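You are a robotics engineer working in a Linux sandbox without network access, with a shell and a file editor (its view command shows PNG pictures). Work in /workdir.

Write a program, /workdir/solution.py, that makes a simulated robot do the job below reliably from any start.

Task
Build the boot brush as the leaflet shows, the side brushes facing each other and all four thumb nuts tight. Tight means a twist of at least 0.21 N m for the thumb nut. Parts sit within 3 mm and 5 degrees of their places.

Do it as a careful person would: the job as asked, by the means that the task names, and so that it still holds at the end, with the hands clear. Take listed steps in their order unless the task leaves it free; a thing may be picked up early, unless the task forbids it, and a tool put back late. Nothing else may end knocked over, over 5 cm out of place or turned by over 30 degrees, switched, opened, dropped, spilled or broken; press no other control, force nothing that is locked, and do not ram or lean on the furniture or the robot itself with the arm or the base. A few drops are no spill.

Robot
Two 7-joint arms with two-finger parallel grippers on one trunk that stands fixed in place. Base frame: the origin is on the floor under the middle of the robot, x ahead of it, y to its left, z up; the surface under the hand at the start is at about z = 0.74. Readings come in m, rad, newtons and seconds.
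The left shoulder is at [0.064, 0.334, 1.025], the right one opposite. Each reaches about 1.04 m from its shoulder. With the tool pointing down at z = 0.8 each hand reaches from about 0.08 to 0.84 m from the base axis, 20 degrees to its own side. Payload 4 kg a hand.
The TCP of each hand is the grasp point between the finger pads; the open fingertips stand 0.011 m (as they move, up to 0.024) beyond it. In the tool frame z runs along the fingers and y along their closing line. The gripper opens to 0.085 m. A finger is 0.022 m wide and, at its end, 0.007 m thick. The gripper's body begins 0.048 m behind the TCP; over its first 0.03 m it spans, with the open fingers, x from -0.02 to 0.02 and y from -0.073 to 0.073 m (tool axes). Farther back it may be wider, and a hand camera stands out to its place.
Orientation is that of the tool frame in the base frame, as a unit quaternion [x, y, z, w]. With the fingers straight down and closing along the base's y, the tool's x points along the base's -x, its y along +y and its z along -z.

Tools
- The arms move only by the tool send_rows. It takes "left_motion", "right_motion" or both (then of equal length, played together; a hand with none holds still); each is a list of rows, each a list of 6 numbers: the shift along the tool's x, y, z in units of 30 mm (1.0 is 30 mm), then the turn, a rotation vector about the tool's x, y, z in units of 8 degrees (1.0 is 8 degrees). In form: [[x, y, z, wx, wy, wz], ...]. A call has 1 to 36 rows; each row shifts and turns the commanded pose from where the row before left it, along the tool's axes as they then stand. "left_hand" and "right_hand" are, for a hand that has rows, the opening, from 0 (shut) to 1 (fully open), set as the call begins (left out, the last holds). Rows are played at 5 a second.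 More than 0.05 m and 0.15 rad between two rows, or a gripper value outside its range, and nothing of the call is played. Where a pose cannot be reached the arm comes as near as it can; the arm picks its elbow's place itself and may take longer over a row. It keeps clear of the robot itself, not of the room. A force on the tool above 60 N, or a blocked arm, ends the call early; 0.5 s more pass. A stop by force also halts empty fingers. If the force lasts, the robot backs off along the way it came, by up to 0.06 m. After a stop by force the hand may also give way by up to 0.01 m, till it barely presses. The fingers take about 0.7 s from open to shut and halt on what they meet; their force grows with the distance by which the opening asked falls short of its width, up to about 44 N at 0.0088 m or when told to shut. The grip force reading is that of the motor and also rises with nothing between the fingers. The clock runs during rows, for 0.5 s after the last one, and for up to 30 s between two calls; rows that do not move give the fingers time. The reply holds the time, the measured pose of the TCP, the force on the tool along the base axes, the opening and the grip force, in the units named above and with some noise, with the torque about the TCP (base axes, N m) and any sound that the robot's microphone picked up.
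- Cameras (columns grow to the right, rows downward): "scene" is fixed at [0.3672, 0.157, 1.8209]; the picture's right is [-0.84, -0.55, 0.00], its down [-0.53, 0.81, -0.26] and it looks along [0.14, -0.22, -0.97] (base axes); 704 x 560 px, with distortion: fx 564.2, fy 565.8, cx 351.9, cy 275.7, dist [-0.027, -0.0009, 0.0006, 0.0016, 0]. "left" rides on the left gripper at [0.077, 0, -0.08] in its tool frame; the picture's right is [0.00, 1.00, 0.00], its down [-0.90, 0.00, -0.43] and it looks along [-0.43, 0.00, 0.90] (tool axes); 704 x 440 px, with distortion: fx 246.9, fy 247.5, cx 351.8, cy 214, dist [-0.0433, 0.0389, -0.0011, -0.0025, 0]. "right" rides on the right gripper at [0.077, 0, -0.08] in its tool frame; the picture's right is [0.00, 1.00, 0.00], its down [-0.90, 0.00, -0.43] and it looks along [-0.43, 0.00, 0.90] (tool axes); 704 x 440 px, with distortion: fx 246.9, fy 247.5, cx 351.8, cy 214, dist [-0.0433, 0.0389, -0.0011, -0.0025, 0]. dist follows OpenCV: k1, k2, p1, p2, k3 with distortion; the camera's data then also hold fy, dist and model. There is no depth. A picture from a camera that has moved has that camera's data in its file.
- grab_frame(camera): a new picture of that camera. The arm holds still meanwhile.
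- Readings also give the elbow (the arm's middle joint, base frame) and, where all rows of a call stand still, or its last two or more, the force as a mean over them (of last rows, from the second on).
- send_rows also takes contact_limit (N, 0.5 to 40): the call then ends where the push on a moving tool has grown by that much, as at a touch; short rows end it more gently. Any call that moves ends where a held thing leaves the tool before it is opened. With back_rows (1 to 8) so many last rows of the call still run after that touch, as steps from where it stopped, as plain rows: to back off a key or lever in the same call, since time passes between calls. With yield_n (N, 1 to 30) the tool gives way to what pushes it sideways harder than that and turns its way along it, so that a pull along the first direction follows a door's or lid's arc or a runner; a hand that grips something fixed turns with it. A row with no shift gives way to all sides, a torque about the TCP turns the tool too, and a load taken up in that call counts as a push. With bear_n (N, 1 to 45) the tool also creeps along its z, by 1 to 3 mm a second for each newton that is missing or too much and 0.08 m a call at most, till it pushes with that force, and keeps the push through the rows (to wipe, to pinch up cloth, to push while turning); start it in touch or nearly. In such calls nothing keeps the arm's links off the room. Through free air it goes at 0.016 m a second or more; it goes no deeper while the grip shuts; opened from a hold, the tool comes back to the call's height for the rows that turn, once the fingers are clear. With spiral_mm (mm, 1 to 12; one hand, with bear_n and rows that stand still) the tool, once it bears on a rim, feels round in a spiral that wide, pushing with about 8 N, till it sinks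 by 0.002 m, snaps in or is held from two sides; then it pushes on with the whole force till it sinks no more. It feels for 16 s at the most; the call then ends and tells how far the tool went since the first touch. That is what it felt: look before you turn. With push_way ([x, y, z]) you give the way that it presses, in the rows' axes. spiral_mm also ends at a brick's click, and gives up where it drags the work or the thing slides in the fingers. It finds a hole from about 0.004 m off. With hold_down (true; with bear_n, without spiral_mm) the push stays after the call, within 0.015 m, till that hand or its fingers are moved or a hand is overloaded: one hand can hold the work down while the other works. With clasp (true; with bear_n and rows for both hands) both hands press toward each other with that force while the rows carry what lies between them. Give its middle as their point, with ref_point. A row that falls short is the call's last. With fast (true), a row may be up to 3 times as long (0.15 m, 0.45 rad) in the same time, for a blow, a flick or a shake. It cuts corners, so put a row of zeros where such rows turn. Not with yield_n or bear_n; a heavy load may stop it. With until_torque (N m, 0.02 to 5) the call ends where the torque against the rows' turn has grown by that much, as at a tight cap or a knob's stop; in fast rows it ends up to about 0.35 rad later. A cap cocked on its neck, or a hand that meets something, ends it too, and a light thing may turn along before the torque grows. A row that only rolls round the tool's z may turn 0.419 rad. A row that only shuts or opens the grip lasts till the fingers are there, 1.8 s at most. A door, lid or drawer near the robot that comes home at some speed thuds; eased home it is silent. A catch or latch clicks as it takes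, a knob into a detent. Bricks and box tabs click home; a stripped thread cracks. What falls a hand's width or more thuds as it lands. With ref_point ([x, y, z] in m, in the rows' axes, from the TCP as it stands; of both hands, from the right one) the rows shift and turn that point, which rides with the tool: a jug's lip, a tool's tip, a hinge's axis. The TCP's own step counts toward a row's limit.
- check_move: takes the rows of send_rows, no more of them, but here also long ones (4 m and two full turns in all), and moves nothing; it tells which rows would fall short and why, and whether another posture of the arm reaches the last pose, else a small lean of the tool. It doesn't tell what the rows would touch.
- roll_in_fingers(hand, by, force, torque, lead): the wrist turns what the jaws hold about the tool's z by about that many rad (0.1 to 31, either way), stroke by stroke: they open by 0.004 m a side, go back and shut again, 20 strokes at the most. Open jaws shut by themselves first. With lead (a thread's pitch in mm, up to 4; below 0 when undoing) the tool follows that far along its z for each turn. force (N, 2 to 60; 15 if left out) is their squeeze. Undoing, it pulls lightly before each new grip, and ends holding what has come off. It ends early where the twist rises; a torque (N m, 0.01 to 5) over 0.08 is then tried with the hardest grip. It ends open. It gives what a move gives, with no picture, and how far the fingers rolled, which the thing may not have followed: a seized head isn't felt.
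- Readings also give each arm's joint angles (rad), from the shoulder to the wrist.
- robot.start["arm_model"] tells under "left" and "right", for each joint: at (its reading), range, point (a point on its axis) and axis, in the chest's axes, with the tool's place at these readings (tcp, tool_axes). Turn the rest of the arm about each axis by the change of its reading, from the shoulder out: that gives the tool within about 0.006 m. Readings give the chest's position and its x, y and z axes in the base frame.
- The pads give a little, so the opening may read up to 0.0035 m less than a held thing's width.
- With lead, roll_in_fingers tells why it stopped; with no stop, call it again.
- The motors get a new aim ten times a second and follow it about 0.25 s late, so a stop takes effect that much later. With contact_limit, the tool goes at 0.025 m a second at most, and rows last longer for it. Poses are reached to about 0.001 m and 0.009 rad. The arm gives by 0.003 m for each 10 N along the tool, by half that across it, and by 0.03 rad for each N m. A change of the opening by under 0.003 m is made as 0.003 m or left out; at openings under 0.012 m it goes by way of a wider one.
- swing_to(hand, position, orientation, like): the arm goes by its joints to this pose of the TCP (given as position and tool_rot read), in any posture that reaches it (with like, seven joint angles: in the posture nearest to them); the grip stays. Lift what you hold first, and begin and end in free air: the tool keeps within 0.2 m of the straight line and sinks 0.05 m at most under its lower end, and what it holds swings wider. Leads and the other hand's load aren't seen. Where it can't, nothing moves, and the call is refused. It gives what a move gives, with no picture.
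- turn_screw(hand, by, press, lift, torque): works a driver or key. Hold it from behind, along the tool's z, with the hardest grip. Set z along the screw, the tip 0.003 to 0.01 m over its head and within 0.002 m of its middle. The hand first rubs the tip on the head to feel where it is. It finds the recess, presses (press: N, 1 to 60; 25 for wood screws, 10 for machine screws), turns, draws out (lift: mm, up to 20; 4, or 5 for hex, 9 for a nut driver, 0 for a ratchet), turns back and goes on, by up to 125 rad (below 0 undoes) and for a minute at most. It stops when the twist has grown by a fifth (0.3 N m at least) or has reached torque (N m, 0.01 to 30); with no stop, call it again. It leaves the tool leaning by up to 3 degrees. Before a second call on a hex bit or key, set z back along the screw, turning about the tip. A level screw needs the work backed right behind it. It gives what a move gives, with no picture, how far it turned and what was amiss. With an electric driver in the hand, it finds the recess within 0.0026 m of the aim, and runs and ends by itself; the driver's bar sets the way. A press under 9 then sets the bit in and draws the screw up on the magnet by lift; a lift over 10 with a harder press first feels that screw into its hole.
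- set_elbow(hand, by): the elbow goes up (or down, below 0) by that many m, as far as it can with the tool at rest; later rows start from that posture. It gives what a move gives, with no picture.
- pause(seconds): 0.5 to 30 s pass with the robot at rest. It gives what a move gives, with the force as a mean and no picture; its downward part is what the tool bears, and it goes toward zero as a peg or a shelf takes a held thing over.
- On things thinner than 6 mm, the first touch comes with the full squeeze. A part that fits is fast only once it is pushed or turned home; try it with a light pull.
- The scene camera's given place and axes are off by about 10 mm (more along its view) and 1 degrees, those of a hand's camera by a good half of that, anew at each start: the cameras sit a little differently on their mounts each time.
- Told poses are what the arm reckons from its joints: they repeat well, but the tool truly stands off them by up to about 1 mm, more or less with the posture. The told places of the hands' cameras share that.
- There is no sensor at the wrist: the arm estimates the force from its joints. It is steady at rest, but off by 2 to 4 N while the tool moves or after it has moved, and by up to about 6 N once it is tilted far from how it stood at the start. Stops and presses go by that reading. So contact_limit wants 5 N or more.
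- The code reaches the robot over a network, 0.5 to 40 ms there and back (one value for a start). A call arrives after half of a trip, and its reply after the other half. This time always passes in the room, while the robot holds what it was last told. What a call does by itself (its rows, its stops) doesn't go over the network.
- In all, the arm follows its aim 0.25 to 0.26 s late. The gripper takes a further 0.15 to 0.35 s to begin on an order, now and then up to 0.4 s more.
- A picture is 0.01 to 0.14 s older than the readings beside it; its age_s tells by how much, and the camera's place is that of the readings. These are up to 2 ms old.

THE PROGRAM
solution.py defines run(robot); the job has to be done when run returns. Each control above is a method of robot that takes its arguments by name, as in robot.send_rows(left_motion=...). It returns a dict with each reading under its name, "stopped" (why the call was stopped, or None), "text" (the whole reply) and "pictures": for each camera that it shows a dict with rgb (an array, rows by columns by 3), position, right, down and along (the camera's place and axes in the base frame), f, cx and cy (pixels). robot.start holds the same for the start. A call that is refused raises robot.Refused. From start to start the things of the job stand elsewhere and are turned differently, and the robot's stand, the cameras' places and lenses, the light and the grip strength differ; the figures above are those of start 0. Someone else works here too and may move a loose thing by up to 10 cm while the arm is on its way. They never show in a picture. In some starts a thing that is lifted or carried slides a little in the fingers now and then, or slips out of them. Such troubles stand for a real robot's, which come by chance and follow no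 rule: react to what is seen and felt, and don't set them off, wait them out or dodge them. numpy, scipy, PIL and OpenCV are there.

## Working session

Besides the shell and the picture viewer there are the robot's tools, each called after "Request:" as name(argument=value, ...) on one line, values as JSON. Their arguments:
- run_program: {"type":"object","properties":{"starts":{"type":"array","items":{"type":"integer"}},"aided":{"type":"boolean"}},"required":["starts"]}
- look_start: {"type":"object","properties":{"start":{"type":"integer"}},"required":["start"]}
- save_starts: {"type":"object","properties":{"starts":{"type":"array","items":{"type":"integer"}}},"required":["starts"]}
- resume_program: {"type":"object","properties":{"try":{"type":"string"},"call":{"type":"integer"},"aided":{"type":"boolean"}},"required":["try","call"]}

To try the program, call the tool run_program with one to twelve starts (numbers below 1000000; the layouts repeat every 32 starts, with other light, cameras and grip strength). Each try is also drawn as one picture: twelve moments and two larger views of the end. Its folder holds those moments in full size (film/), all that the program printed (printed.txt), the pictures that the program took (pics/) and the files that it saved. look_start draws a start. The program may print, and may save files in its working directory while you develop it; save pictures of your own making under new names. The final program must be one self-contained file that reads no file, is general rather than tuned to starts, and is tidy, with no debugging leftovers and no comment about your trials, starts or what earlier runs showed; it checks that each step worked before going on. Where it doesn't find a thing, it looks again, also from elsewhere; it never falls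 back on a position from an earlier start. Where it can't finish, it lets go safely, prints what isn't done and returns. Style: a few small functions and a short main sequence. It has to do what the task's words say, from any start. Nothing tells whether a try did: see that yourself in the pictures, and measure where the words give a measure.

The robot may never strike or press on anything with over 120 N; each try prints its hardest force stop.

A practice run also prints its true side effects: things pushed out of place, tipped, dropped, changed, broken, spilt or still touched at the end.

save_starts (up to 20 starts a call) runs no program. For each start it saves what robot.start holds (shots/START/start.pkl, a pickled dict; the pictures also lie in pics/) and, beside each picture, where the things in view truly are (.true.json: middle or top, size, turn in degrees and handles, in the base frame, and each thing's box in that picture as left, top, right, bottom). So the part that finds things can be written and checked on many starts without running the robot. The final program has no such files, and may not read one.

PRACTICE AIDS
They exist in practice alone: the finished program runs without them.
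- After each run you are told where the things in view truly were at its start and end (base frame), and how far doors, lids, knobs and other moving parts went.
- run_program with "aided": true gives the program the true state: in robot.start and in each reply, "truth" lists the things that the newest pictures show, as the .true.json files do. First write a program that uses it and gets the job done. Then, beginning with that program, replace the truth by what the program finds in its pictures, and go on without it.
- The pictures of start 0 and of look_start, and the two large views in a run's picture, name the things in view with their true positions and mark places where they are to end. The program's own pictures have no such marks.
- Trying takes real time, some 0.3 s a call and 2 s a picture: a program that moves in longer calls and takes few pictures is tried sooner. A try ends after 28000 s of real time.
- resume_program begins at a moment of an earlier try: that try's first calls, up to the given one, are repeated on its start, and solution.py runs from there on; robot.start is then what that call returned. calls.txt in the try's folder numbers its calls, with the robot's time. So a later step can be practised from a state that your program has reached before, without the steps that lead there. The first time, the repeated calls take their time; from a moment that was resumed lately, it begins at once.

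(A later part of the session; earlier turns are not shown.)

```bash
cd /workdir; cat dev/fall.py; echo ------; cat dev/t46.py; echo ------; cat dev/t48.py; echo -----; cat dev/off.py; echo -----; cat dev/trace.py dev/stub.py dev/drop.py dev/dbg.py dev/short.py dev/build.sh
```

```text
from off import *
class Traces:
    """What a picture shows beyond the known things: for each colour, how much better it would explain each pixel."""

    def __init__(self, view, things, table):
        pixels = np.stack(np.meshgrid(*(np.arange(1.5, size, 4) for size in view.colours.shape[::-1])), -1)
        on_table = table[cells(view.on_level(pixels.reshape(-1, 2), TABLE))].reshape(pixels.shape[:2])
        self.view, colours = view, cv2.medianBlur(view.without(), 3) * on_table.repeat(4, 0).repeat(4, 1)
        expected = np.full_like(colours, BLUE)
        for thing in sorted(things, key=lambda thing: (thing.kind is not BASE, thing.middle[2])):
            drawing, window = view.draw(thing.kind.solids, thing.pose)
            expected[window] = np.where(drawing > 0, drawing, expected[window])
        rival = np.max([np.where(cv2.dilate(np.uint8(expected == colour), np.ones((5, 5))), AGREEMENT[colour, colours], -1)
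                        for colour in np.unique(expected)], axis=0)
        self.gains = np.maximum(AGREEMENT[:, colours] - rival, np.where(np.isin(expected, (BLUE, GREEN)), -2, -0.3)).astype(np.float32)
        self.gains[UNSEEN] = 0

    def gain(self, kind, frame):
        drawing, window = self.view.draw(kind.solids[1:] if kind is BAR and abs(frame[2, 1]) < 0.35 else kind.solids, frame)
        area = (norm(apply(frame, kind.middle) - self.view.camera[:3, 3]) / self.view.focal[0]) ** 2
        return np.take_along_axis(self.gains[(slice(None), *window)], drawing[None], 0).sum() * area


def likeliest_place(traces, kind):
    step = 6 * MM
    axes = np.arange(0.3, 1.05, step), np.arange(-0.8, 0.8, step), TABLE + np.arange(6, 112, 8) * MM
    voxels = np.stack(np.meshgrid(*axes, indexing="ij"), -1)
    votes = 0
    for trace in traces:
        signs = trace.gains[list({solid.colour for solid in kind.solids} - {HOLE, UNSEEN})].max(0)
        signs = cv2.morphologyEx(signs, cv2.MORPH_OPEN, np.ones((3, 3)))
        pixels = trace.view.project(voxels.reshape(-1, 3)).astype(np.float32).reshape(len(voxels), -1, 2)
        votes = votes + cv2.remap(signs, pixels, None, cv2.INTER_LINEAR).reshape(voxels.shape[:3])
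    votes = np.maximum(votes - 2.5, 0) ** 2
    peak = voxels[np.unravel_index(gaussian_filter(votes, 1.5).argmax(), votes.shape)]
    weights = votes * (norm(voxels - peak, axis=-1) < 0.8 * norm(kind.size))
    return (weights[..., None] * voxels).sum((0, 1, 2)) / max(weights.sum(), 1e-9), weights.sum()
from scipy.ndimage import gaussian_filter

def climb(score, frame, steps, pivot, rounds):
    best, offset = score(frame), np.zeros(6)
    for scale in 0.5 ** np.arange(rounds):
        for _ in range(6):
            before = best
            for step, sign in product(steps, (scale, -scale)):
                value = score(nudged(frame, offset + sign * step, pivot))
                if value > best:
                    best, offset = value, offset + sign * step
            if best == before:
                break
    return nudged(frame, offset, pivot), best

def attitudes(kind):
    if kind.period:
        angles = product(np.arange(0, 180, 20), (-35, 0, 35, 90), np.arange(0, 360, 30))
    else:
        angles = product(np.arange(0, 360, 30), (0,), np.arange(0, 181, 30))
    return [pose(turn=turn) @ pose(-kind.middle) for turn in Rotation.from_euler("ZYX", list(angles), degrees=True).as_rotvec()]

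def fit_edges_all(views, kind, frame, spread, others, reaches):
    pivot = frame @ pose(kind.middle); step=np.zeros(6)
    for reach in reaches:
        pairs = [edge_pairs(view, kind, nudged(frame, step, pivot), others, reach) for view in views]
        weights=np.concatenate([p[3] for p in pairs])
        if len(weights) < 8:
            return frame, 0.0
        def misses(trial):
            moved=nudged(frame, trial, pivot)
            return np.concatenate([((view.project(apply(moved, points)) - found) * normals).sum(1) for view,(points,found,normals,_) in zip(views,pairs)])
        step = solve(misses, weights, step, spread, 0.6 * reach)
    return nudged(frame, step, pivot), np.mean((abs(misses(step)) < 0.8) & (weights > 0.2))

def skin_of(solids, pitch):
    points = []
    for solid in solids:
        low, high = solid.corners.min(0), solid.corners.max(0)
        axes = [np.linspace(a, b, int((b - a) / pitch) + 2) for a, b in zip(low, high)]
        lattice = np.stack(np.meshgrid(*axes), -1).reshape(-1, 3)
        depth = (solid.offsets - lattice @ solid.normals.T).min(1)
        points.append(lattice[abs(depth) < pitch / 3])
    return np.concatenate(points)

def fit_fallen(traces, kind, place, others, verbose=False):
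    ceiling = widened(heights_of(others), 4 * MM)
    floor = -widened(-ceiling, 10 * MM)
    skin = np.r_[kind.corners, kind.edges[:, :3]]
    def settled(frame):
        if frame[2, 2] < 0 and kind in (BAR, SPACER, SIDE):
            frame = frame @ pose(kind.middle) @ DOWN @ pose(-kind.middle)
        points = apply(frame, skin)
        index = cells(points)
        return raised(frame, np.clip(0, (floor[index] - points[:, 2]).max(), (ceiling[index] - points[:, 2]).max()))
    def score(frame):
        frame = settled(frame)
        return sum(trace.gain(kind, frame) for trace in traces)
    steps = np.diag([6 * MM] * 3 + [12 * DEG] * 3)[:6 if kind.period else 5]
    frames = sorted((settled(pose(place) @ frame) for frame in attitudes(kind)), key=score, reverse=True)
    picked=[]
    for f in frames:
        if len(picked)<10 and not any(is_near(f,g,1,40*DEG) if kind.period else f[:3,2]@g[:3,2]>np.cos(25*DEG) for g in picked): picked.append(f)
    fits = sorted((climb(score, frame, steps, frame @ pose(kind.middle), 2) for frame in picked), key=lambda fit: -fit[1])[:4]
    fits = [climb(score, settled(frame), steps / 2, settled(frame) @ pose(kind.middle), 3) for frame, _ in fits]
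    out=[]
    for frame, value in fits:
        frame=settled(frame)
        f2,edges = fit_edges_all([t.view for t in traces], kind, frame, np.array([2*MM]*3+[4*DEG,4*DEG,4*DEG*(kind.period>0)]), others, (3,2,1.5))
        out.append((f2,edges,score(f2),value,frame))
    return out
------
from fall import *
from multiprocessing import Pool
C=pickle.load(open('/tmp/falls.pkl','rb'))
def setup(c):
    f=c['fall']; kind=BYNAME[f['kind']]
    views=[mkview(e) for e in c['es']]
    K=lambda k,p: Thing(RACK if k=='mud bar' else BYNAME[k],p)
    things=[Thing(BASE,f['base'])]+[Thing(BYNAME[k],f['base']@p) for k,p in f['fitted']]+[K(k,p) for k,p in f['loose']]
    return kind,views,things
@lru_cache
def FOREIGN(st):
    import os
    fn=f'/tmp/foreign{st}.npy'
    if os.path.exists(fn): return np.load(fn)
    d=glob.glob(f'/workdir/runs/02[23]_start{st}')[0]; L=pickle.load(open(d+'/views.pkl','rb'))
    M={e['side']:e['mount'] for e in L}
    vs=[mkview(e,M[e['side']]) for e in L if 'survey' in e['where'] or 'calibrate' in e['where'] or 'views_from' in e['where']][:16]
    b=Bench.__new__(Bench); b.hands=[]; th=racked(int(st)); b.base=[t for t in th if t.kind is BASE][0]; b.loose=[t for t in th if t.kind is not BASE]; b.fitted=[]
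    b.map_table(vs); cv2.imwrite(f'/tmp/map{st}.png',np.dstack([b.table*120,b.foreign*255,(heights_of(b.things())>.741)*255]).astype(np.uint8)[130:600,::][::-1,::-1]); r=(widened(b.foreign.astype(np.uint8),10*MM)>0)|~b.table; np.save(fn,r); return r
def job(cs):
    res=[]; strays=[]
    for c in cs:
        t0=time.time(); kind,views,things=setup(c); things+=strays
        tr=[Traces(v,things,widened(FOREIGN(c['name'][:3]).astype(np.uint8),6*MM)==0) for v in views]
        allowed=np.zeros(GRID,bool); allowed[cells(c['fall']['pose'][None,:3,3])]=1; allowed=widened(allowed.astype(np.uint8),.2)>0; allowed&=~FOREIGN(c['name'][:3])
        place,w=likeliest_place(tr,kind); t1=time.time()
        name={'spacer':'post spacer'}.get(kind.name,kind.name); ts=[t for t in c['strays'] if t['name']==name]
        if w==0: print(c['name'],kind.name,'none'); continue
        out=fit_fallen(tr,kind,place,things)
        top=max(o[2] for o in out); out.sort(key=lambda o:-(o[1]+o[2]/abs(top)))
        b=out[0]; m=apply(b[0],kind.middle); t=min(ts,key=lambda t:norm(np.array(t['centre'])-m),default=None)
        area=len(views)*2*np.prod(np.sort(kind.size)[1:])
        print(c['name'],kind.name[:6],len(views),f"w{w:.0f} pl{mm(place-m).round()} z{m[2]:.3f}",'err',mm(np.array(t['centre'])-m).round(1) if t else None,'tilt',t and t['tilt'],' | '.join(f"s{slant(o[0])/DEG:.0f} e{o[1]:.2f} g{o[2]/area:.2f}" for o in out[:3]),f"t{t1-t0:.0f}+{time.time()-t1:.0f}",flush=True)
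        if b[2]/area>.15 and b[1]>.55: strays.append(Thing(kind,b[0]))
        res.append((c['name'],b[0],things))
    return res
if __name__=='__main__':
    G={}
    for c in C:
        if len(sys.argv)<2 or c['name'][:3] in sys.argv[1:]: G.setdefault(c['name'][:3],[]).append(c)
    R=sum(Pool(2).map(job,list(G.values()),1),[])
    pickle.dump({n:(f,[(('rack' if t.kind is RACK else t.kind.name),t.pose) for t in th]) for n,f,th in R},open('/tmp/fallres.pkl','wb'))
------
from off import *
ims=[]
for d,k in (('023_start232',39),('023_start232',40),('023_start225',35),('023_start225',36),('023_start239',34),('023_start251',36),('023_start230',36),('021_start207',33)):
    L=pickle.load(open(f'/workdir/runs/{d}/views.pkl','rb')); e=L[k]; v=mkview(e)
    th,t=true_thing(e,BAR,v.tool[:3,3])
    eye=apply(inv(th.pose),v.camera[:3,3]); print(d,k,mm(eye),t['tilt'])
    im=cv2.resize(v.rgb.astype(np.uint8),None,fx=2.5,fy=2.5,interpolation=cv2.INTER_CUBIC)
    s=np.sign(eye[0])
    for x,z,c in ((70,54,(255,0,0)),(70,8,(0,255,0)),(60,54,(255,255,0))):
        for y in (-4,4):
            q=v.project(apply(th.pose,[(s*x*MM,y*MM,z*MM)]))[0]; cv2.circle(im,tuple(((q+.5)*2.5).astype(int)),3,c,-1)
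    ims.append(im[:900,760:1000])
cv2.imwrite('/tmp/a.png',np.hstack(ims)[...,::-1])
-----
import sys,pickle,time; sys.path.insert(0,'/workdir/dev')
import numpy as np, cv2
from sol import *
import sol
from mont import mont
from truth import things as true_things, start
np.set_printoptions(precision=4, suppress=True, linewidth=200)
class Rob:
    def __init__(s,st): s.start=st
def overlay(view,things,sc=2,others=True,gr=False,win=None):
    im=cv2.resize(view.rgb.astype(np.uint8),None,fx=sc,fy=sc,interpolation=cv2.INTER_CUBIC)
    if gr:
        cs=cv2.findContours(cv2.resize((view.without(margin=0)==0).astype(np.uint8),None,fx=sc,fy=sc,interpolation=cv2.INTER_NEAREST),cv2.RETR_LIST,cv2.CHAIN_APPROX_NONE)[0]; cv2.drawContours(im,cs,-1,(255,255,0),1)
    for t in things:
        e,p,n=edges_in_sight(view,t.kind,t.pose,[o for o in things if o is not t] if others else [])
        for q in p: cv2.circle(im,tuple((((q+.5)*sc-.5)*16).astype(int)),12 if sc<4 else 20,(255,0,0),-1,cv2.LINE_AA,4)
    if win is not None:
        c,r=win; x,y=((np.array(c)+.5)*sc).astype(int); r=np.broadcast_to(r,2)
        im=cv2.warpAffine(im,np.float32([[1,0,r[0]-x],[0,1,r[1]-y]]),(int(2*r[0]),int(2*r[1])))
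    return im
PAL=np.array([[90,0,90],[60,100,200],[0,140,0],[230,180,120],[200,60,0],[0,0,0],[255,255,255],[255,230,0],[128,128,128],[50,50,50]],np.uint8)
class FakeHand(Hand):
    def __init__(s,e,mount=None):
        s.side=e['side']; s.reading=e['reading']; s.mount=e['mount'] if mount is None else mount; s.sign=1 if s.side=='left' else -1
        s.shoulder=np.array([0.064,0.334*s.sign,1.025]); s.load=None
def load(run):
    import glob
    d=glob.glob(f'/workdir/runs/{int(run):03d}_*')[0] if str(run).isdigit() else run
    L=pickle.load(open(d+'/views.pkl','rb')); V=[]
    return L
def mkview(e,mount=None):
    pic=dict(e['picture']); pic['rgb']=cv2.imdecode(np.frombuffer(e['png'],np.uint8),1)
    v=View(FakeHand(e,mount),pic); v.e=e; return v
def mm(x): return np.round(np.asarray(x) * 1000, 2)
def show(T): return f"{mm(T[:3,3])} h{np.degrees(heading(T)):.2f} s{np.degrees(slant(T)):.2f}"
def delta(A, B):
    D = inv(A) @ B
    return f"{mm(D[:3,3])} {np.round(np.degrees(turn_of(D)),2)}"
KINDS={'boot brush base':BASE,'sole brush':SOLE,'mud bar':BAR,'post spacer':SPACER,'side brush':SIDE,'thumb nut':NUT,'bar block':BLOCK}
def from_truth(t):
    k=KINDS[t['name']]; yaw=np.radians(t['yaw']+{BASE:90,SIDE:-90,BLOCK:90}.get(k,0)); f=spin(yaw)
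    f[:2,3]=np.array(t['centre'][:2])-apply(f,k.middle)[:2]; f[2,3]=t['foot_top_z'][0]-(.008 if k is BAR else 0); return Thing(k,k.resting(np.array(t['centre']),yaw,-6) if k is SIDE and t['tilt']==6 else f)
def layout(s):
    th=[from_truth(t) for t in true_things(s) if t['name'] in KINDS and t['name']!='bar block']
    th+=[Thing(BLOCK,t.pose) for t in th if t.kind is BAR]
    return th
BYNAME={k.name:k for k in (BASE,SOLE,BAR,BLOCK,SPACER,SIDE,NUT)}
import glob
def views_of(d):
    L=pickle.load(open(d+'/views.pkl','rb')); M={e['side']:e['final_mount'] for e in L if 'final_mount' in e}
    return [mkview(e,M.get(e['side'])) for e in L]
def survey_dirs(): return sorted(glob.glob('/workdir/runs/019*')+glob.glob('/workdir/runs/020*'))
def racked(s):
    th=layout(s%32)
    return [Thing(RACK,t.pose) if t.kind is BLOCK else t for t in th if t.kind is not BAR]
def err(kind,a,b):
    d=norm((apply(a,kind.middle)-apply(b,kind.middle))[:2])*1000
    r=abs(wrap((heading(a)-heading(b))*2*np.pi/kind.period))*kind.period/2/np.pi/DEG if kind.period else 0
    return d,r
def view_of(d,k):
    L=pickle.load(open(d+'/views.pkl','rb')); M={e['side']:e['final_mount'] for e in L if 'final_mount' in e}
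    return mkview(L[k],M.get(L[k]['side']))
def true_of(e,kind):
    n={'spacer':'post spacer','base':'boot brush base'}.get(kind.name,kind.name)
    return [t for t in e['truth'] if t['name']==n]
def true_thing(e,kind,near):
    t=min(true_of(e,kind),key=lambda t:norm(np.array(t['centre'])-near)); k=BAR if kind is RACK else kind
    f=spin(np.radians(t['yaw']+{BASE:90,SIDE:-90,BLOCK:90}.get(k,0))); f[:3,3]=np.array(t['centre'])-apply(f,k.middle); return Thing(kind,f),t
-----
# ---- development tracing
import functools as _ft
class _Proxy:
    def __init__(s, robot): s._r=robot; s.start=robot.start; s.Refused=robot.Refused; s.n=0
    def __getattr__(s, name):
        f=getattr(s._r, name)
        def call(**k):
            r=f(**k); s.n+=1
            if name!='check_move' and 'time' in r: _NOTE['time']=r['time']
            if r.get('truth') is not None and name=='grab_frame': _NOTE['truth']=r['truth']
            if name in ('grab_frame','check_move','pause'): return r
            side='left' if ('left_motion' in k or k.get('hand')=='left') else 'right'
            opts={a:(round(b,3) if isinstance(b,float) else b) for a,b in k.items() if not a.endswith('_motion') and a not in ('push_way','position','orientation','like','hand')}
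            extra=r['text'].split('\n')[0][:160] if (name!='send_rows' or 'spiral_mm' in k) else ''
            print(f"    #{s.n} t{r['time']:.0f} {side[0]} {name if name!='send_rows' else len(k[side+'_motion'])} {opts or ''} p{np.round(np.array(r[side+'_position'])*1000,1)} w{r[side+'_width']*1000:.1f} F{np.round(r[side+'_force'],1)}", ('STOP '+r['stopped'][:50]) if r['stopped'] else '', r.get('sound') or '', r.get('fingers rolled',''), r[side+'_joint angles'] if name=='swing_to' else '', [x for x in r['text'].split('\n') if 'ound' in x and 'round' not in x] or '')
            return r
        return call
_TN={'sole brush':'sole brush','mud bar':'mud bar','spacer':'post spacer','side brush':'side brush','thumb nut':'thumb nut','base':'boot brush base','bar block':'bar block'}
def _true(thing):
    c=[t for t in (_NOTE.get('truth') or []) if t['name']==_TN[thing.kind.name]]
    if not c: return 'no truth'
    m=apply(thing.pose,(BAR if thing.kind is RACK else thing.kind).middle)
    t=min(c,key=lambda t:norm(np.array(t['centre'])-m))
    return f"true-est {mm(np.array(t['centre'])-m)} yaw {t.get('yaw')} tilt {t.get('tilt')}"
def _wrap(name, before=None, after=None, owner=None):
    space=globals()
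    f=getattr(owner,name) if owner else space[name]
    @_ft.wraps(f)
    def g(*a,**k):
        t0=_time.process_time()
        b=before(*a,**k) if before else None
        try: r=f(*a,**k)
        except Setback as e:
            print(f"  {name} SETBACK {e}"); raise
        if after: print(f"  {name} [v{len(_LOG)-1} cpu{_time.process_time()-t0:.1f}]", after(r,b,*a,**k))
        return r
    setattr(owner,name,g) if owner else space.__setitem__(name,g)
def _plan(p): return f"{p.hand.side} {p.part.kind.name} at {show(p.part.pose)} lean {np.degrees(slant(p.grip@DOWN)):.0f} off {mm(p.grip[:3,3])} seating {p.seating} goal {show(p.goal)} cost {p.cost:.2f}"
_fit_edges=fit_edges
def fit_edges(*a,**k):
    r=_fit_edges(*a,**k); _NOTE['edges']=round(float(r[1]),2); return r
def _things(b): return ''.join(f"\n      {t.kind.name} {show(t.pose)}" for t in [b.base]+b.loose)
_wrap('survey',after=lambda r,b,s:_things(s)+f" missing {[k.name for k in s.missing()]} foreign {s.foreign.sum()}",owner=Bench)
_wrap('calibrate',after=lambda r,b,s,h:f"{h.side} {delta(CAMERA,h.mount)} base {show(s.base.pose)}",owner=Bench)
_wrap('observe',before=lambda s,v:[(t,t.pose) for t in s.loose],after=lambda r,b,s,v:f"{len(s.loose)}"+''.join(f" GONE {t.kind.name} {show(p)}" for t,p in b if t not in s.loose)+''.join(f" NEW {t.kind.name} {show(t.pose)}" for t in s.loose if t not in [x for x,_ in b])+''.join(f" MOVED {t.kind.name} {delta(p,t.pose)}" for t,p in b if norm(t.pose[:3,3]-p[:3,3])>.005),owner=Bench)
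_wrap('choose_plan',after=lambda r,b,*a:_plan(r))
_wrap('approach',after=lambda r,b,*a:_plan(r)+' '+_true(r.part))
_wrap('check_load',before=lambda v,*a:v.hand.load.pose,after=lambda r,b,v,*a:f"{v.hand.load.kind.name} slid(tool axes) {delta(np.eye(4),v.hand.load.pose@inv(b))} edges {_NOTE.get('edges')} "+_true(v.load[0]))
_wrap('refit_base',after=lambda r,b,bench,view,base,seat,*a:f"seat moved {delta(base@seat,r@seat)} edges {_NOTE['edges']}")
_wrap('press_down',after=lambda r,b,*a:f"above {r*1000:.1f}")
def _cs(bench,view,base,part):
    _LOG[view.index]['seat']=(base,part.kind.name,part.pose,[(t.kind.name,t.pose) for t in bench.fitted])
_wrap('check_seat',before=_cs,after=lambda r,b,bench,view,base,part:f"{r} "+_true(Thing(part.kind,base@part.pose)))
_wrap('draw_base_near',after=lambda r,b,bench:show(bench.base.pose))
_wrap('fit_part',before=lambda b,k,s:print(f"== {k.name} {mm(s[:3,3])}"))
_wrap('recover',before=lambda b,*a:print("== recover"))
_run=run
def run(robot):
    t0=_time.time()
    try: _run(_Proxy(robot))
    except Exception: print(_tb.format_exc()); _b.print("EXC")
    finally:
        print('END sim',_NOTE.get('time'),'real',_time.time()-t0); dump()
def ring(bench, hand, place):
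    """Views of a place from all round."""
    views = []
    for h in (hand, bench.hands[hand is bench.hands[0]]):
        bench.call(h)
        for yaw in np.arange(4) * np.pi / 2 + (h is not hand) * np.pi / 4:
            tool = tool_at((*place[:2], TABLE + 0.15), yaw) @ pose((0.01, 0, 0))
            tool = h.within_reach(tool)
            if h.reaches(tool):
                h.travel(tool, FULL_OPENING)
                views.append(h.look())
    return views
def note_state(bench, views, lost):
    for v in views:
        _LOG[v.index]['fall'] = dict(kind=lost.kind.name, pose=lost.pose, base=bench.base.pose, fitted=[(t.kind.name, t.pose) for t in bench.fitted],
                                     loose=[(t.kind.name, t.pose) for t in bench.loose], n=views[0].index)
def find_fallen(bench, hand, lost):
    print("FALLEN", lost.kind.name, show(lost.pose), "base", show(bench.base.pose))
    hand.rise()
    views = ring(bench, hand, lost.middle)
    note_state(bench, views, lost)
    print("   now", _true(lost))
    raise RuntimeError("fallen")
def tighten(hand, grip): pass
def find_fallen(bench, hand, lost):
    print("FALLEN", lost.kind.name, show(lost.pose), "base", show(bench.base.pose))
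    hand.rise()
    views = ring(bench, hand, lost.middle)
    note_state(bench, views, lost)
    name={'spacer':'post spacer'}.get(lost.kind.name,lost.kind.name)
    known=[t.middle for t in bench.things() if t.kind.name==lost.kind.name]+_DROPPED
    c=[t for v in views for t in _LOG[v.index]['truth'] if t['name']==name and all(norm(np.array(t['centre'])-k)>.008 for k in known)]
    print("   now", c[:1], mm(np.array(c[0]['centre'])-lost.middle) if c else '')
    for v in views: _LOG[v.index]['fall']['truth']=c[0] if c else None
    if c: _DROPPED.append(np.array(c[0]['centre']))
    raise Dropped()
class Dropped(Exception): pass
_DROPPED=[]
def run(robot):
    rng=np.random.default_rng(int(abs(robot.start['left_joint angles'][0])*1e3+robot.start['pictures']['left']['f']*100))
    n=[0,1,2,3,3,4,6,8,9,10,10,11][rng.integers(12)]; print("N",n)
    bench=Bench(robot); bench.survey(); bench.search()
    while not seats_in_reach(bench.hands,bench.base.pose): draw_base_near(bench)
    try:
        for kind,seat in SEATS[:n]: fit_part(bench,kind,seat)
    except Dropped: n+=1
    rest=SEATS[n:]; order=sorted(range(len(rest)),key=lambda k:([x[0] for x in rest[:k]].count(rest[k][0]),k))[:7]
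    for k in order:
        kind,seat=rest[k]
        try:
            plan=approach(bench,choose_plan(bench,kind,seat)); take(bench,plan); hand=plan.hand
            goal=raised(plan.goal@plan.grip,(kind.entry+11)*MM if plan.seating else 25*MM)
            rows=hand.rows(hand.route(goal),25*MM); cut=int(rng.uniform(.25,1.1)*len(rows))
            hand.send(rows[:cut])
            lost=carried(hand.pose,[hand.load])[0]; hand.load=None
            ahead=[[*r[:2],0,*r[3:]] for r in rows[cut:cut+3]]
            hand.send(ahead+[STILL]*8,hand.width+8*MM)
            find_fallen(bench,hand,lost)
        except Dropped: pass
        except Setback as e:
            print("Setback:",e)
            try: recover(bench)
            except Dropped: pass
# ---- development harness (not part of the final program)
import pickle, time as _time, traceback as _tb
np.set_printoptions(precision=4, suppress=True, linewidth=200)
_LOG = []
_NOTE = {}
_view_init = View.__init__
def _logged(self, hand, picture, *a, **k):
    _view_init(self, hand, picture, *a, **k)
    import sys
    fr = sys._getframe(1); names = []
    while fr and len(names) < 4:
        names.append(fr.f_code.co_name); fr = fr.f_back
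    self.index = len(_LOG)
    _LOG.append(dict(side=hand.side, reading={k: v for k, v in hand.reading.items() if k not in ('pictures', 'arm_model', 'text', 'truth')},
                     picture={k: v for k, v in picture.items() if k != 'rgb'}, png=cv2.imencode('.webp', picture['rgb'], [cv2.IMWRITE_WEBP_QUALITY, 101])[1].tobytes(),
                     mount=hand.mount.copy(), where='<'.join(names), note=dict(_NOTE), truth=_NOTE.get('truth')))
View.__init__ = _logged
def dump():
    pickle.dump(_LOG, open('views.pkl', 'wb'))
def mm(x): return np.round(np.asarray(x) * 1000, 2)
def show(T): return f"{mm(T[:3,3])} h{np.degrees(heading(T)):.2f} s{np.degrees(slant(T)):.2f}"
def delta(A, B):
    D = inv(A) @ B
    return f"{mm(D[:3,3])} {np.round(np.degrees(turn_of(D)),2)}"
import builtins as _b
_OUT = open('log.txt', 'w')
def print(*a, **k):
    _b.print(*a, **k, file=_OUT); _OUT.flush()
def tighten(hand, grip):
    hand.move(raised(grip, 7 * MM))
    hand.reading = hand.robot.roll_in_fingers(hand=hand.side, by=3, torque=TWIST, lead=PITCH)
#!/bin/bash
# usage: build.sh [extra files appended]
cd /workdir; cat dev/src/[0-9]*.py > dev/sol.py; cat dev/sol.py "$@" > solution.py; python3 -c "import ast;ast.parse(open('solution.py').read())"
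```

```bash
cd /workdir; ls runs/ | tr '\n' ' '; ls -la /tmp/*.pkl /tmp/*.png 2>/dev/null | head -80; df -h /tmp /workdir | head
```

```text
003_start14 004_start0 005_start0 006_start0 007_start18 008_start0 009_start0 010_start0 011_start0 012_start0 013_start0 014_start0 015_start0 016_start0 017_start0 018_start0 019_start10 019_start17 019_start2 019_start23 019_start31 019_start4 020_start101 020_start102 020_start103 020_start104 020_start107 020_start109 020_start112 020_start120 020_start121 020_start123 020_start97 020_start99 021_start200 021_start201 021_start202 021_start203 021_start204 021_start205 021_start206 021_start207 021_start208 021_start209 021_start210 021_start211 022_start212 022_start213 022_start214 022_start215 022_start216 022_start217 022_start218 022_start219 022_start220 022_start221 022_start222 022_start223 023_start225 023_start227 023_start230 023_start231 023_start232 023_start239 023_start245 023_start246 023_start248 023_start249 023_start251 023_start253 -rw-r--r-- 1 agent agent   1262790 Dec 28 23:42 /tmp/B10.pkl
-rw-r--r-- 1 agent agent   1262790 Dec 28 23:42 /tmp/B101.pkl
-rw-r--r-- 1 agent agent   1262790 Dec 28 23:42 /tmp/B102.pkl
-rw-r--r-- 1 agent agent   1262790 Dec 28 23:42 /tmp/B103.pkl
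-rw-r--r-- 1 agent agent   1262790 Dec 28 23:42 /tmp/B104.pkl
-rw-r--r-- 1 agent agent   1262790 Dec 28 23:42 /tmp/B107.pkl
-rw-r--r-- 1 agent agent   1262790 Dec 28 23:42 /tmp/B109.pkl
-rw-r--r-- 1 agent agent   1262790 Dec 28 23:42 /tmp/B112.pkl
-rw-r--r-- 1 agent agent   1262790 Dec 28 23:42 /tmp/B120.pkl
-rw-r--r-- 1 agent agent   1262790 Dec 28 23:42 /tmp/B121.pkl
-rw-r--r-- 1 agent agent   1262790 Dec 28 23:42 /tmp/B123.pkl
-rw-r--r-- 1 agent agent   1262790 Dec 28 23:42 /tmp/B17.pkl
-rw-r--r-- 1 agent agent   1262790 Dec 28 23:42 /tmp/B2.pkl
-rw-r--r-- 1 agent agent   1262756 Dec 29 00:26 /tmp/B200.pkl
-rw-r--r-- 1 agent agent   1262756 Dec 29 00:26 /tmp/B201.pkl
-rw-r--r-- 1 agent agent   1262756 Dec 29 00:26 /tmp/B202.pkl
-rw-r--r-- 1 agent agent   1262756 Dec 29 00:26 /tmp/B203.pkl
-rw-r--r-- 1 agent agent   1262756 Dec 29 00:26 /tmp/B204.pkl
-rw-r--r-- 1 agent agent   1262756 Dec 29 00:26 /tmp/B205.pkl
-rw-r--r-- 1 agent agent   1262756 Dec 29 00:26 /tmp/B206.pkl
-rw-r--r-- 1 agent agent   1262756 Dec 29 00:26 /tmp/B207.pkl
-rw-r--r-- 1 agent agent   1262756 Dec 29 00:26 /tmp/B208.pkl
-rw-r--r-- 1 agent agent   1262756 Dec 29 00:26 /tmp/B210.pkl
-rw-r--r-- 1 agent agent   1262756 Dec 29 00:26 /tmp/B211.pkl
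-rw-r--r-- 1 agent agent   1262756 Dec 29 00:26 /tmp/B212.pkl
-rw-r--r-- 1 agent agent   1262756 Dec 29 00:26 /tmp/B213.pkl
-rw-r--r-- 1 agent agent   1262756 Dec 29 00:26 /tmp/B214.pkl
-rw-r--r-- 1 agent agent   1262756 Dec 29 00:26 /tmp/B215.pkl
-rw-r--r-- 1 agent agent   1262756 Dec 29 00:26 /tmp/B216.pkl
-rw-r--r-- 1 agent agent   1262756 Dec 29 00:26 /tmp/B217.pkl
-rw-r--r-- 1 agent agent   1262756 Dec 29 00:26 /tmp/B218.pkl
-rw-r--r-- 1 agent agent   1262756 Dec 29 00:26 /tmp/B219.pkl
-rw-r--r-- 1 agent agent   1262756 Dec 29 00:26 /tmp/B220.pkl
-rw-r--r-- 1 agent agent   1262756 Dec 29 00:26 /tmp/B221.pkl
-rw-r--r-- 1 agent agent   1262756 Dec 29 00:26 /tmp/B222.pkl
-rw-r--r-- 1 agent agent   1262756 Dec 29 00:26 /tmp/B223.pkl
-rw-r--r-- 1 agent agent   1262790 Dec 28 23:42 /tmp/B23.pkl
-rw-r--r-- 1 agent agent   1262790 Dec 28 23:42 /tmp/B31.pkl
-rw-r--r-- 1 agent agent   1262790 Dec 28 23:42 /tmp/B4.pkl
-rw-r--r-- 1 agent agent   1262790 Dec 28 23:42 /tmp/B97.pkl
-rw-r--r-- 1 agent agent   1262790 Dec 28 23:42 /tmp/B99.pkl
-rw-r--r-- 1 agent agent     38952 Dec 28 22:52 /tmp/F10.pkl
-rw-r--r-- 1 agent agent     37207 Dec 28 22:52 /tmp/F101.pkl
-rw-r--r-- 1 agent agent     28777 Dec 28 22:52 /tmp/F102.pkl
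-rw-r--r-- 1 agent agent     29492 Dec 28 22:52 /tmp/F103.pkl
-rw-r--r-- 1 agent agent     30568 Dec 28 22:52 /tmp/F104.pkl
-rw-r--r-- 1 agent agent     36324 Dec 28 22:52 /tmp/F107.pkl
-rw-r--r-- 1 agent agent     27167 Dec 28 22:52 /tmp/F109.pkl
-rw-r--r-- 1 agent agent     33678 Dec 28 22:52 /tmp/F112.pkl
-rw-r--r-- 1 agent agent     36088 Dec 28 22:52 /tmp/F120.pkl
-rw-r--r-- 1 agent agent     29788 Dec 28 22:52 /tmp/F121.pkl
-rw-r--r-- 1 agent agent     29828 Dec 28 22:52 /tmp/F123.pkl
-rw-r--r-- 1 agent agent     32874 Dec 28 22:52 /tmp/F17.pkl
-rw-r--r-- 1 agent agent     31587 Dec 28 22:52 /tmp/F2.pkl
-rw-r--r-- 1 agent agent     33997 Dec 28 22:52 /tmp/F23.pkl
-rw-r--r-- 1 agent agent     35953 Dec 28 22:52 /tmp/F31.pkl
-rw-r--r-- 1 agent agent     37293 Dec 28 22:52 /tmp/F4.pkl
-rw-r--r-- 1 agent agent     27386 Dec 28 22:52 /tmp/F97.pkl
-rw-r--r-- 1 agent agent     30643 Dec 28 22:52 /tmp/F99.pkl
-rw-r--r-- 1 agent agent    338686 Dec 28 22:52 /tmp/R.pkl
-rw-r--r-- 1 agent agent   2039209 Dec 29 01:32 /tmp/a.png
-rw-r--r-- 1 agent agent     84520 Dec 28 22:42 /tmp/b.png
-rw-r--r-- 1 agent agent    119569 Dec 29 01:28 /tmp/fallres.pkl
-rw-r--r-- 1 agent agent 118149323 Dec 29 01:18 /tmp/falls.pkl
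-rw-r--r-- 1 agent agent      7568 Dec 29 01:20 /tmp/map212.png
-rw-r--r-- 1 agent agent      7446 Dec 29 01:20 /tmp/map221.png
-rw-r--r-- 1 agent agent      7561 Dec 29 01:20 /tmp/map222.png
-rw-r--r-- 1 agent agent      7314 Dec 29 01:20 /tmp/map225.png
-rw-r--r-- 1 agent agent      7295 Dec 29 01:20 /tmp/map227.png
-rw-r--r-- 1 agent agent      7885 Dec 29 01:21 /tmp/map230.png
-rw-r--r-- 1 agent agent      7749 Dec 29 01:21 /tmp/map231.png
-rw-r--r-- 1 agent agent      7452 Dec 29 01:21 /tmp/map232.png
-rw-r--r-- 1 agent agent      7773 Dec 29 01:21 /tmp/map239.png
-rw-r--r-- 1 agent agent      7652 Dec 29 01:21 /tmp/map245.png
-rw-r--r-- 1 agent agent      7813 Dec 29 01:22 /tmp/map246.png
-rw-r--r-- 1 agent agent      7520 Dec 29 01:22 /tmp/map249.png
-rw-r--r-- 1 agent agent      7240 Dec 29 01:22 /tmp/map251.png
-rw-r--r-- 1 agent agent      7429 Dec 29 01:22 /tmp/map253.png
-rw-r--r-- 1 agent agent    439644 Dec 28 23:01 /tmp/t27.pkl
Filesystem      Size  Used Avail Use% Mounted on
/dev/vda        252G  2.6G   79G   4% /
/dev/vda        252G  2.6G   79G   4% /
```

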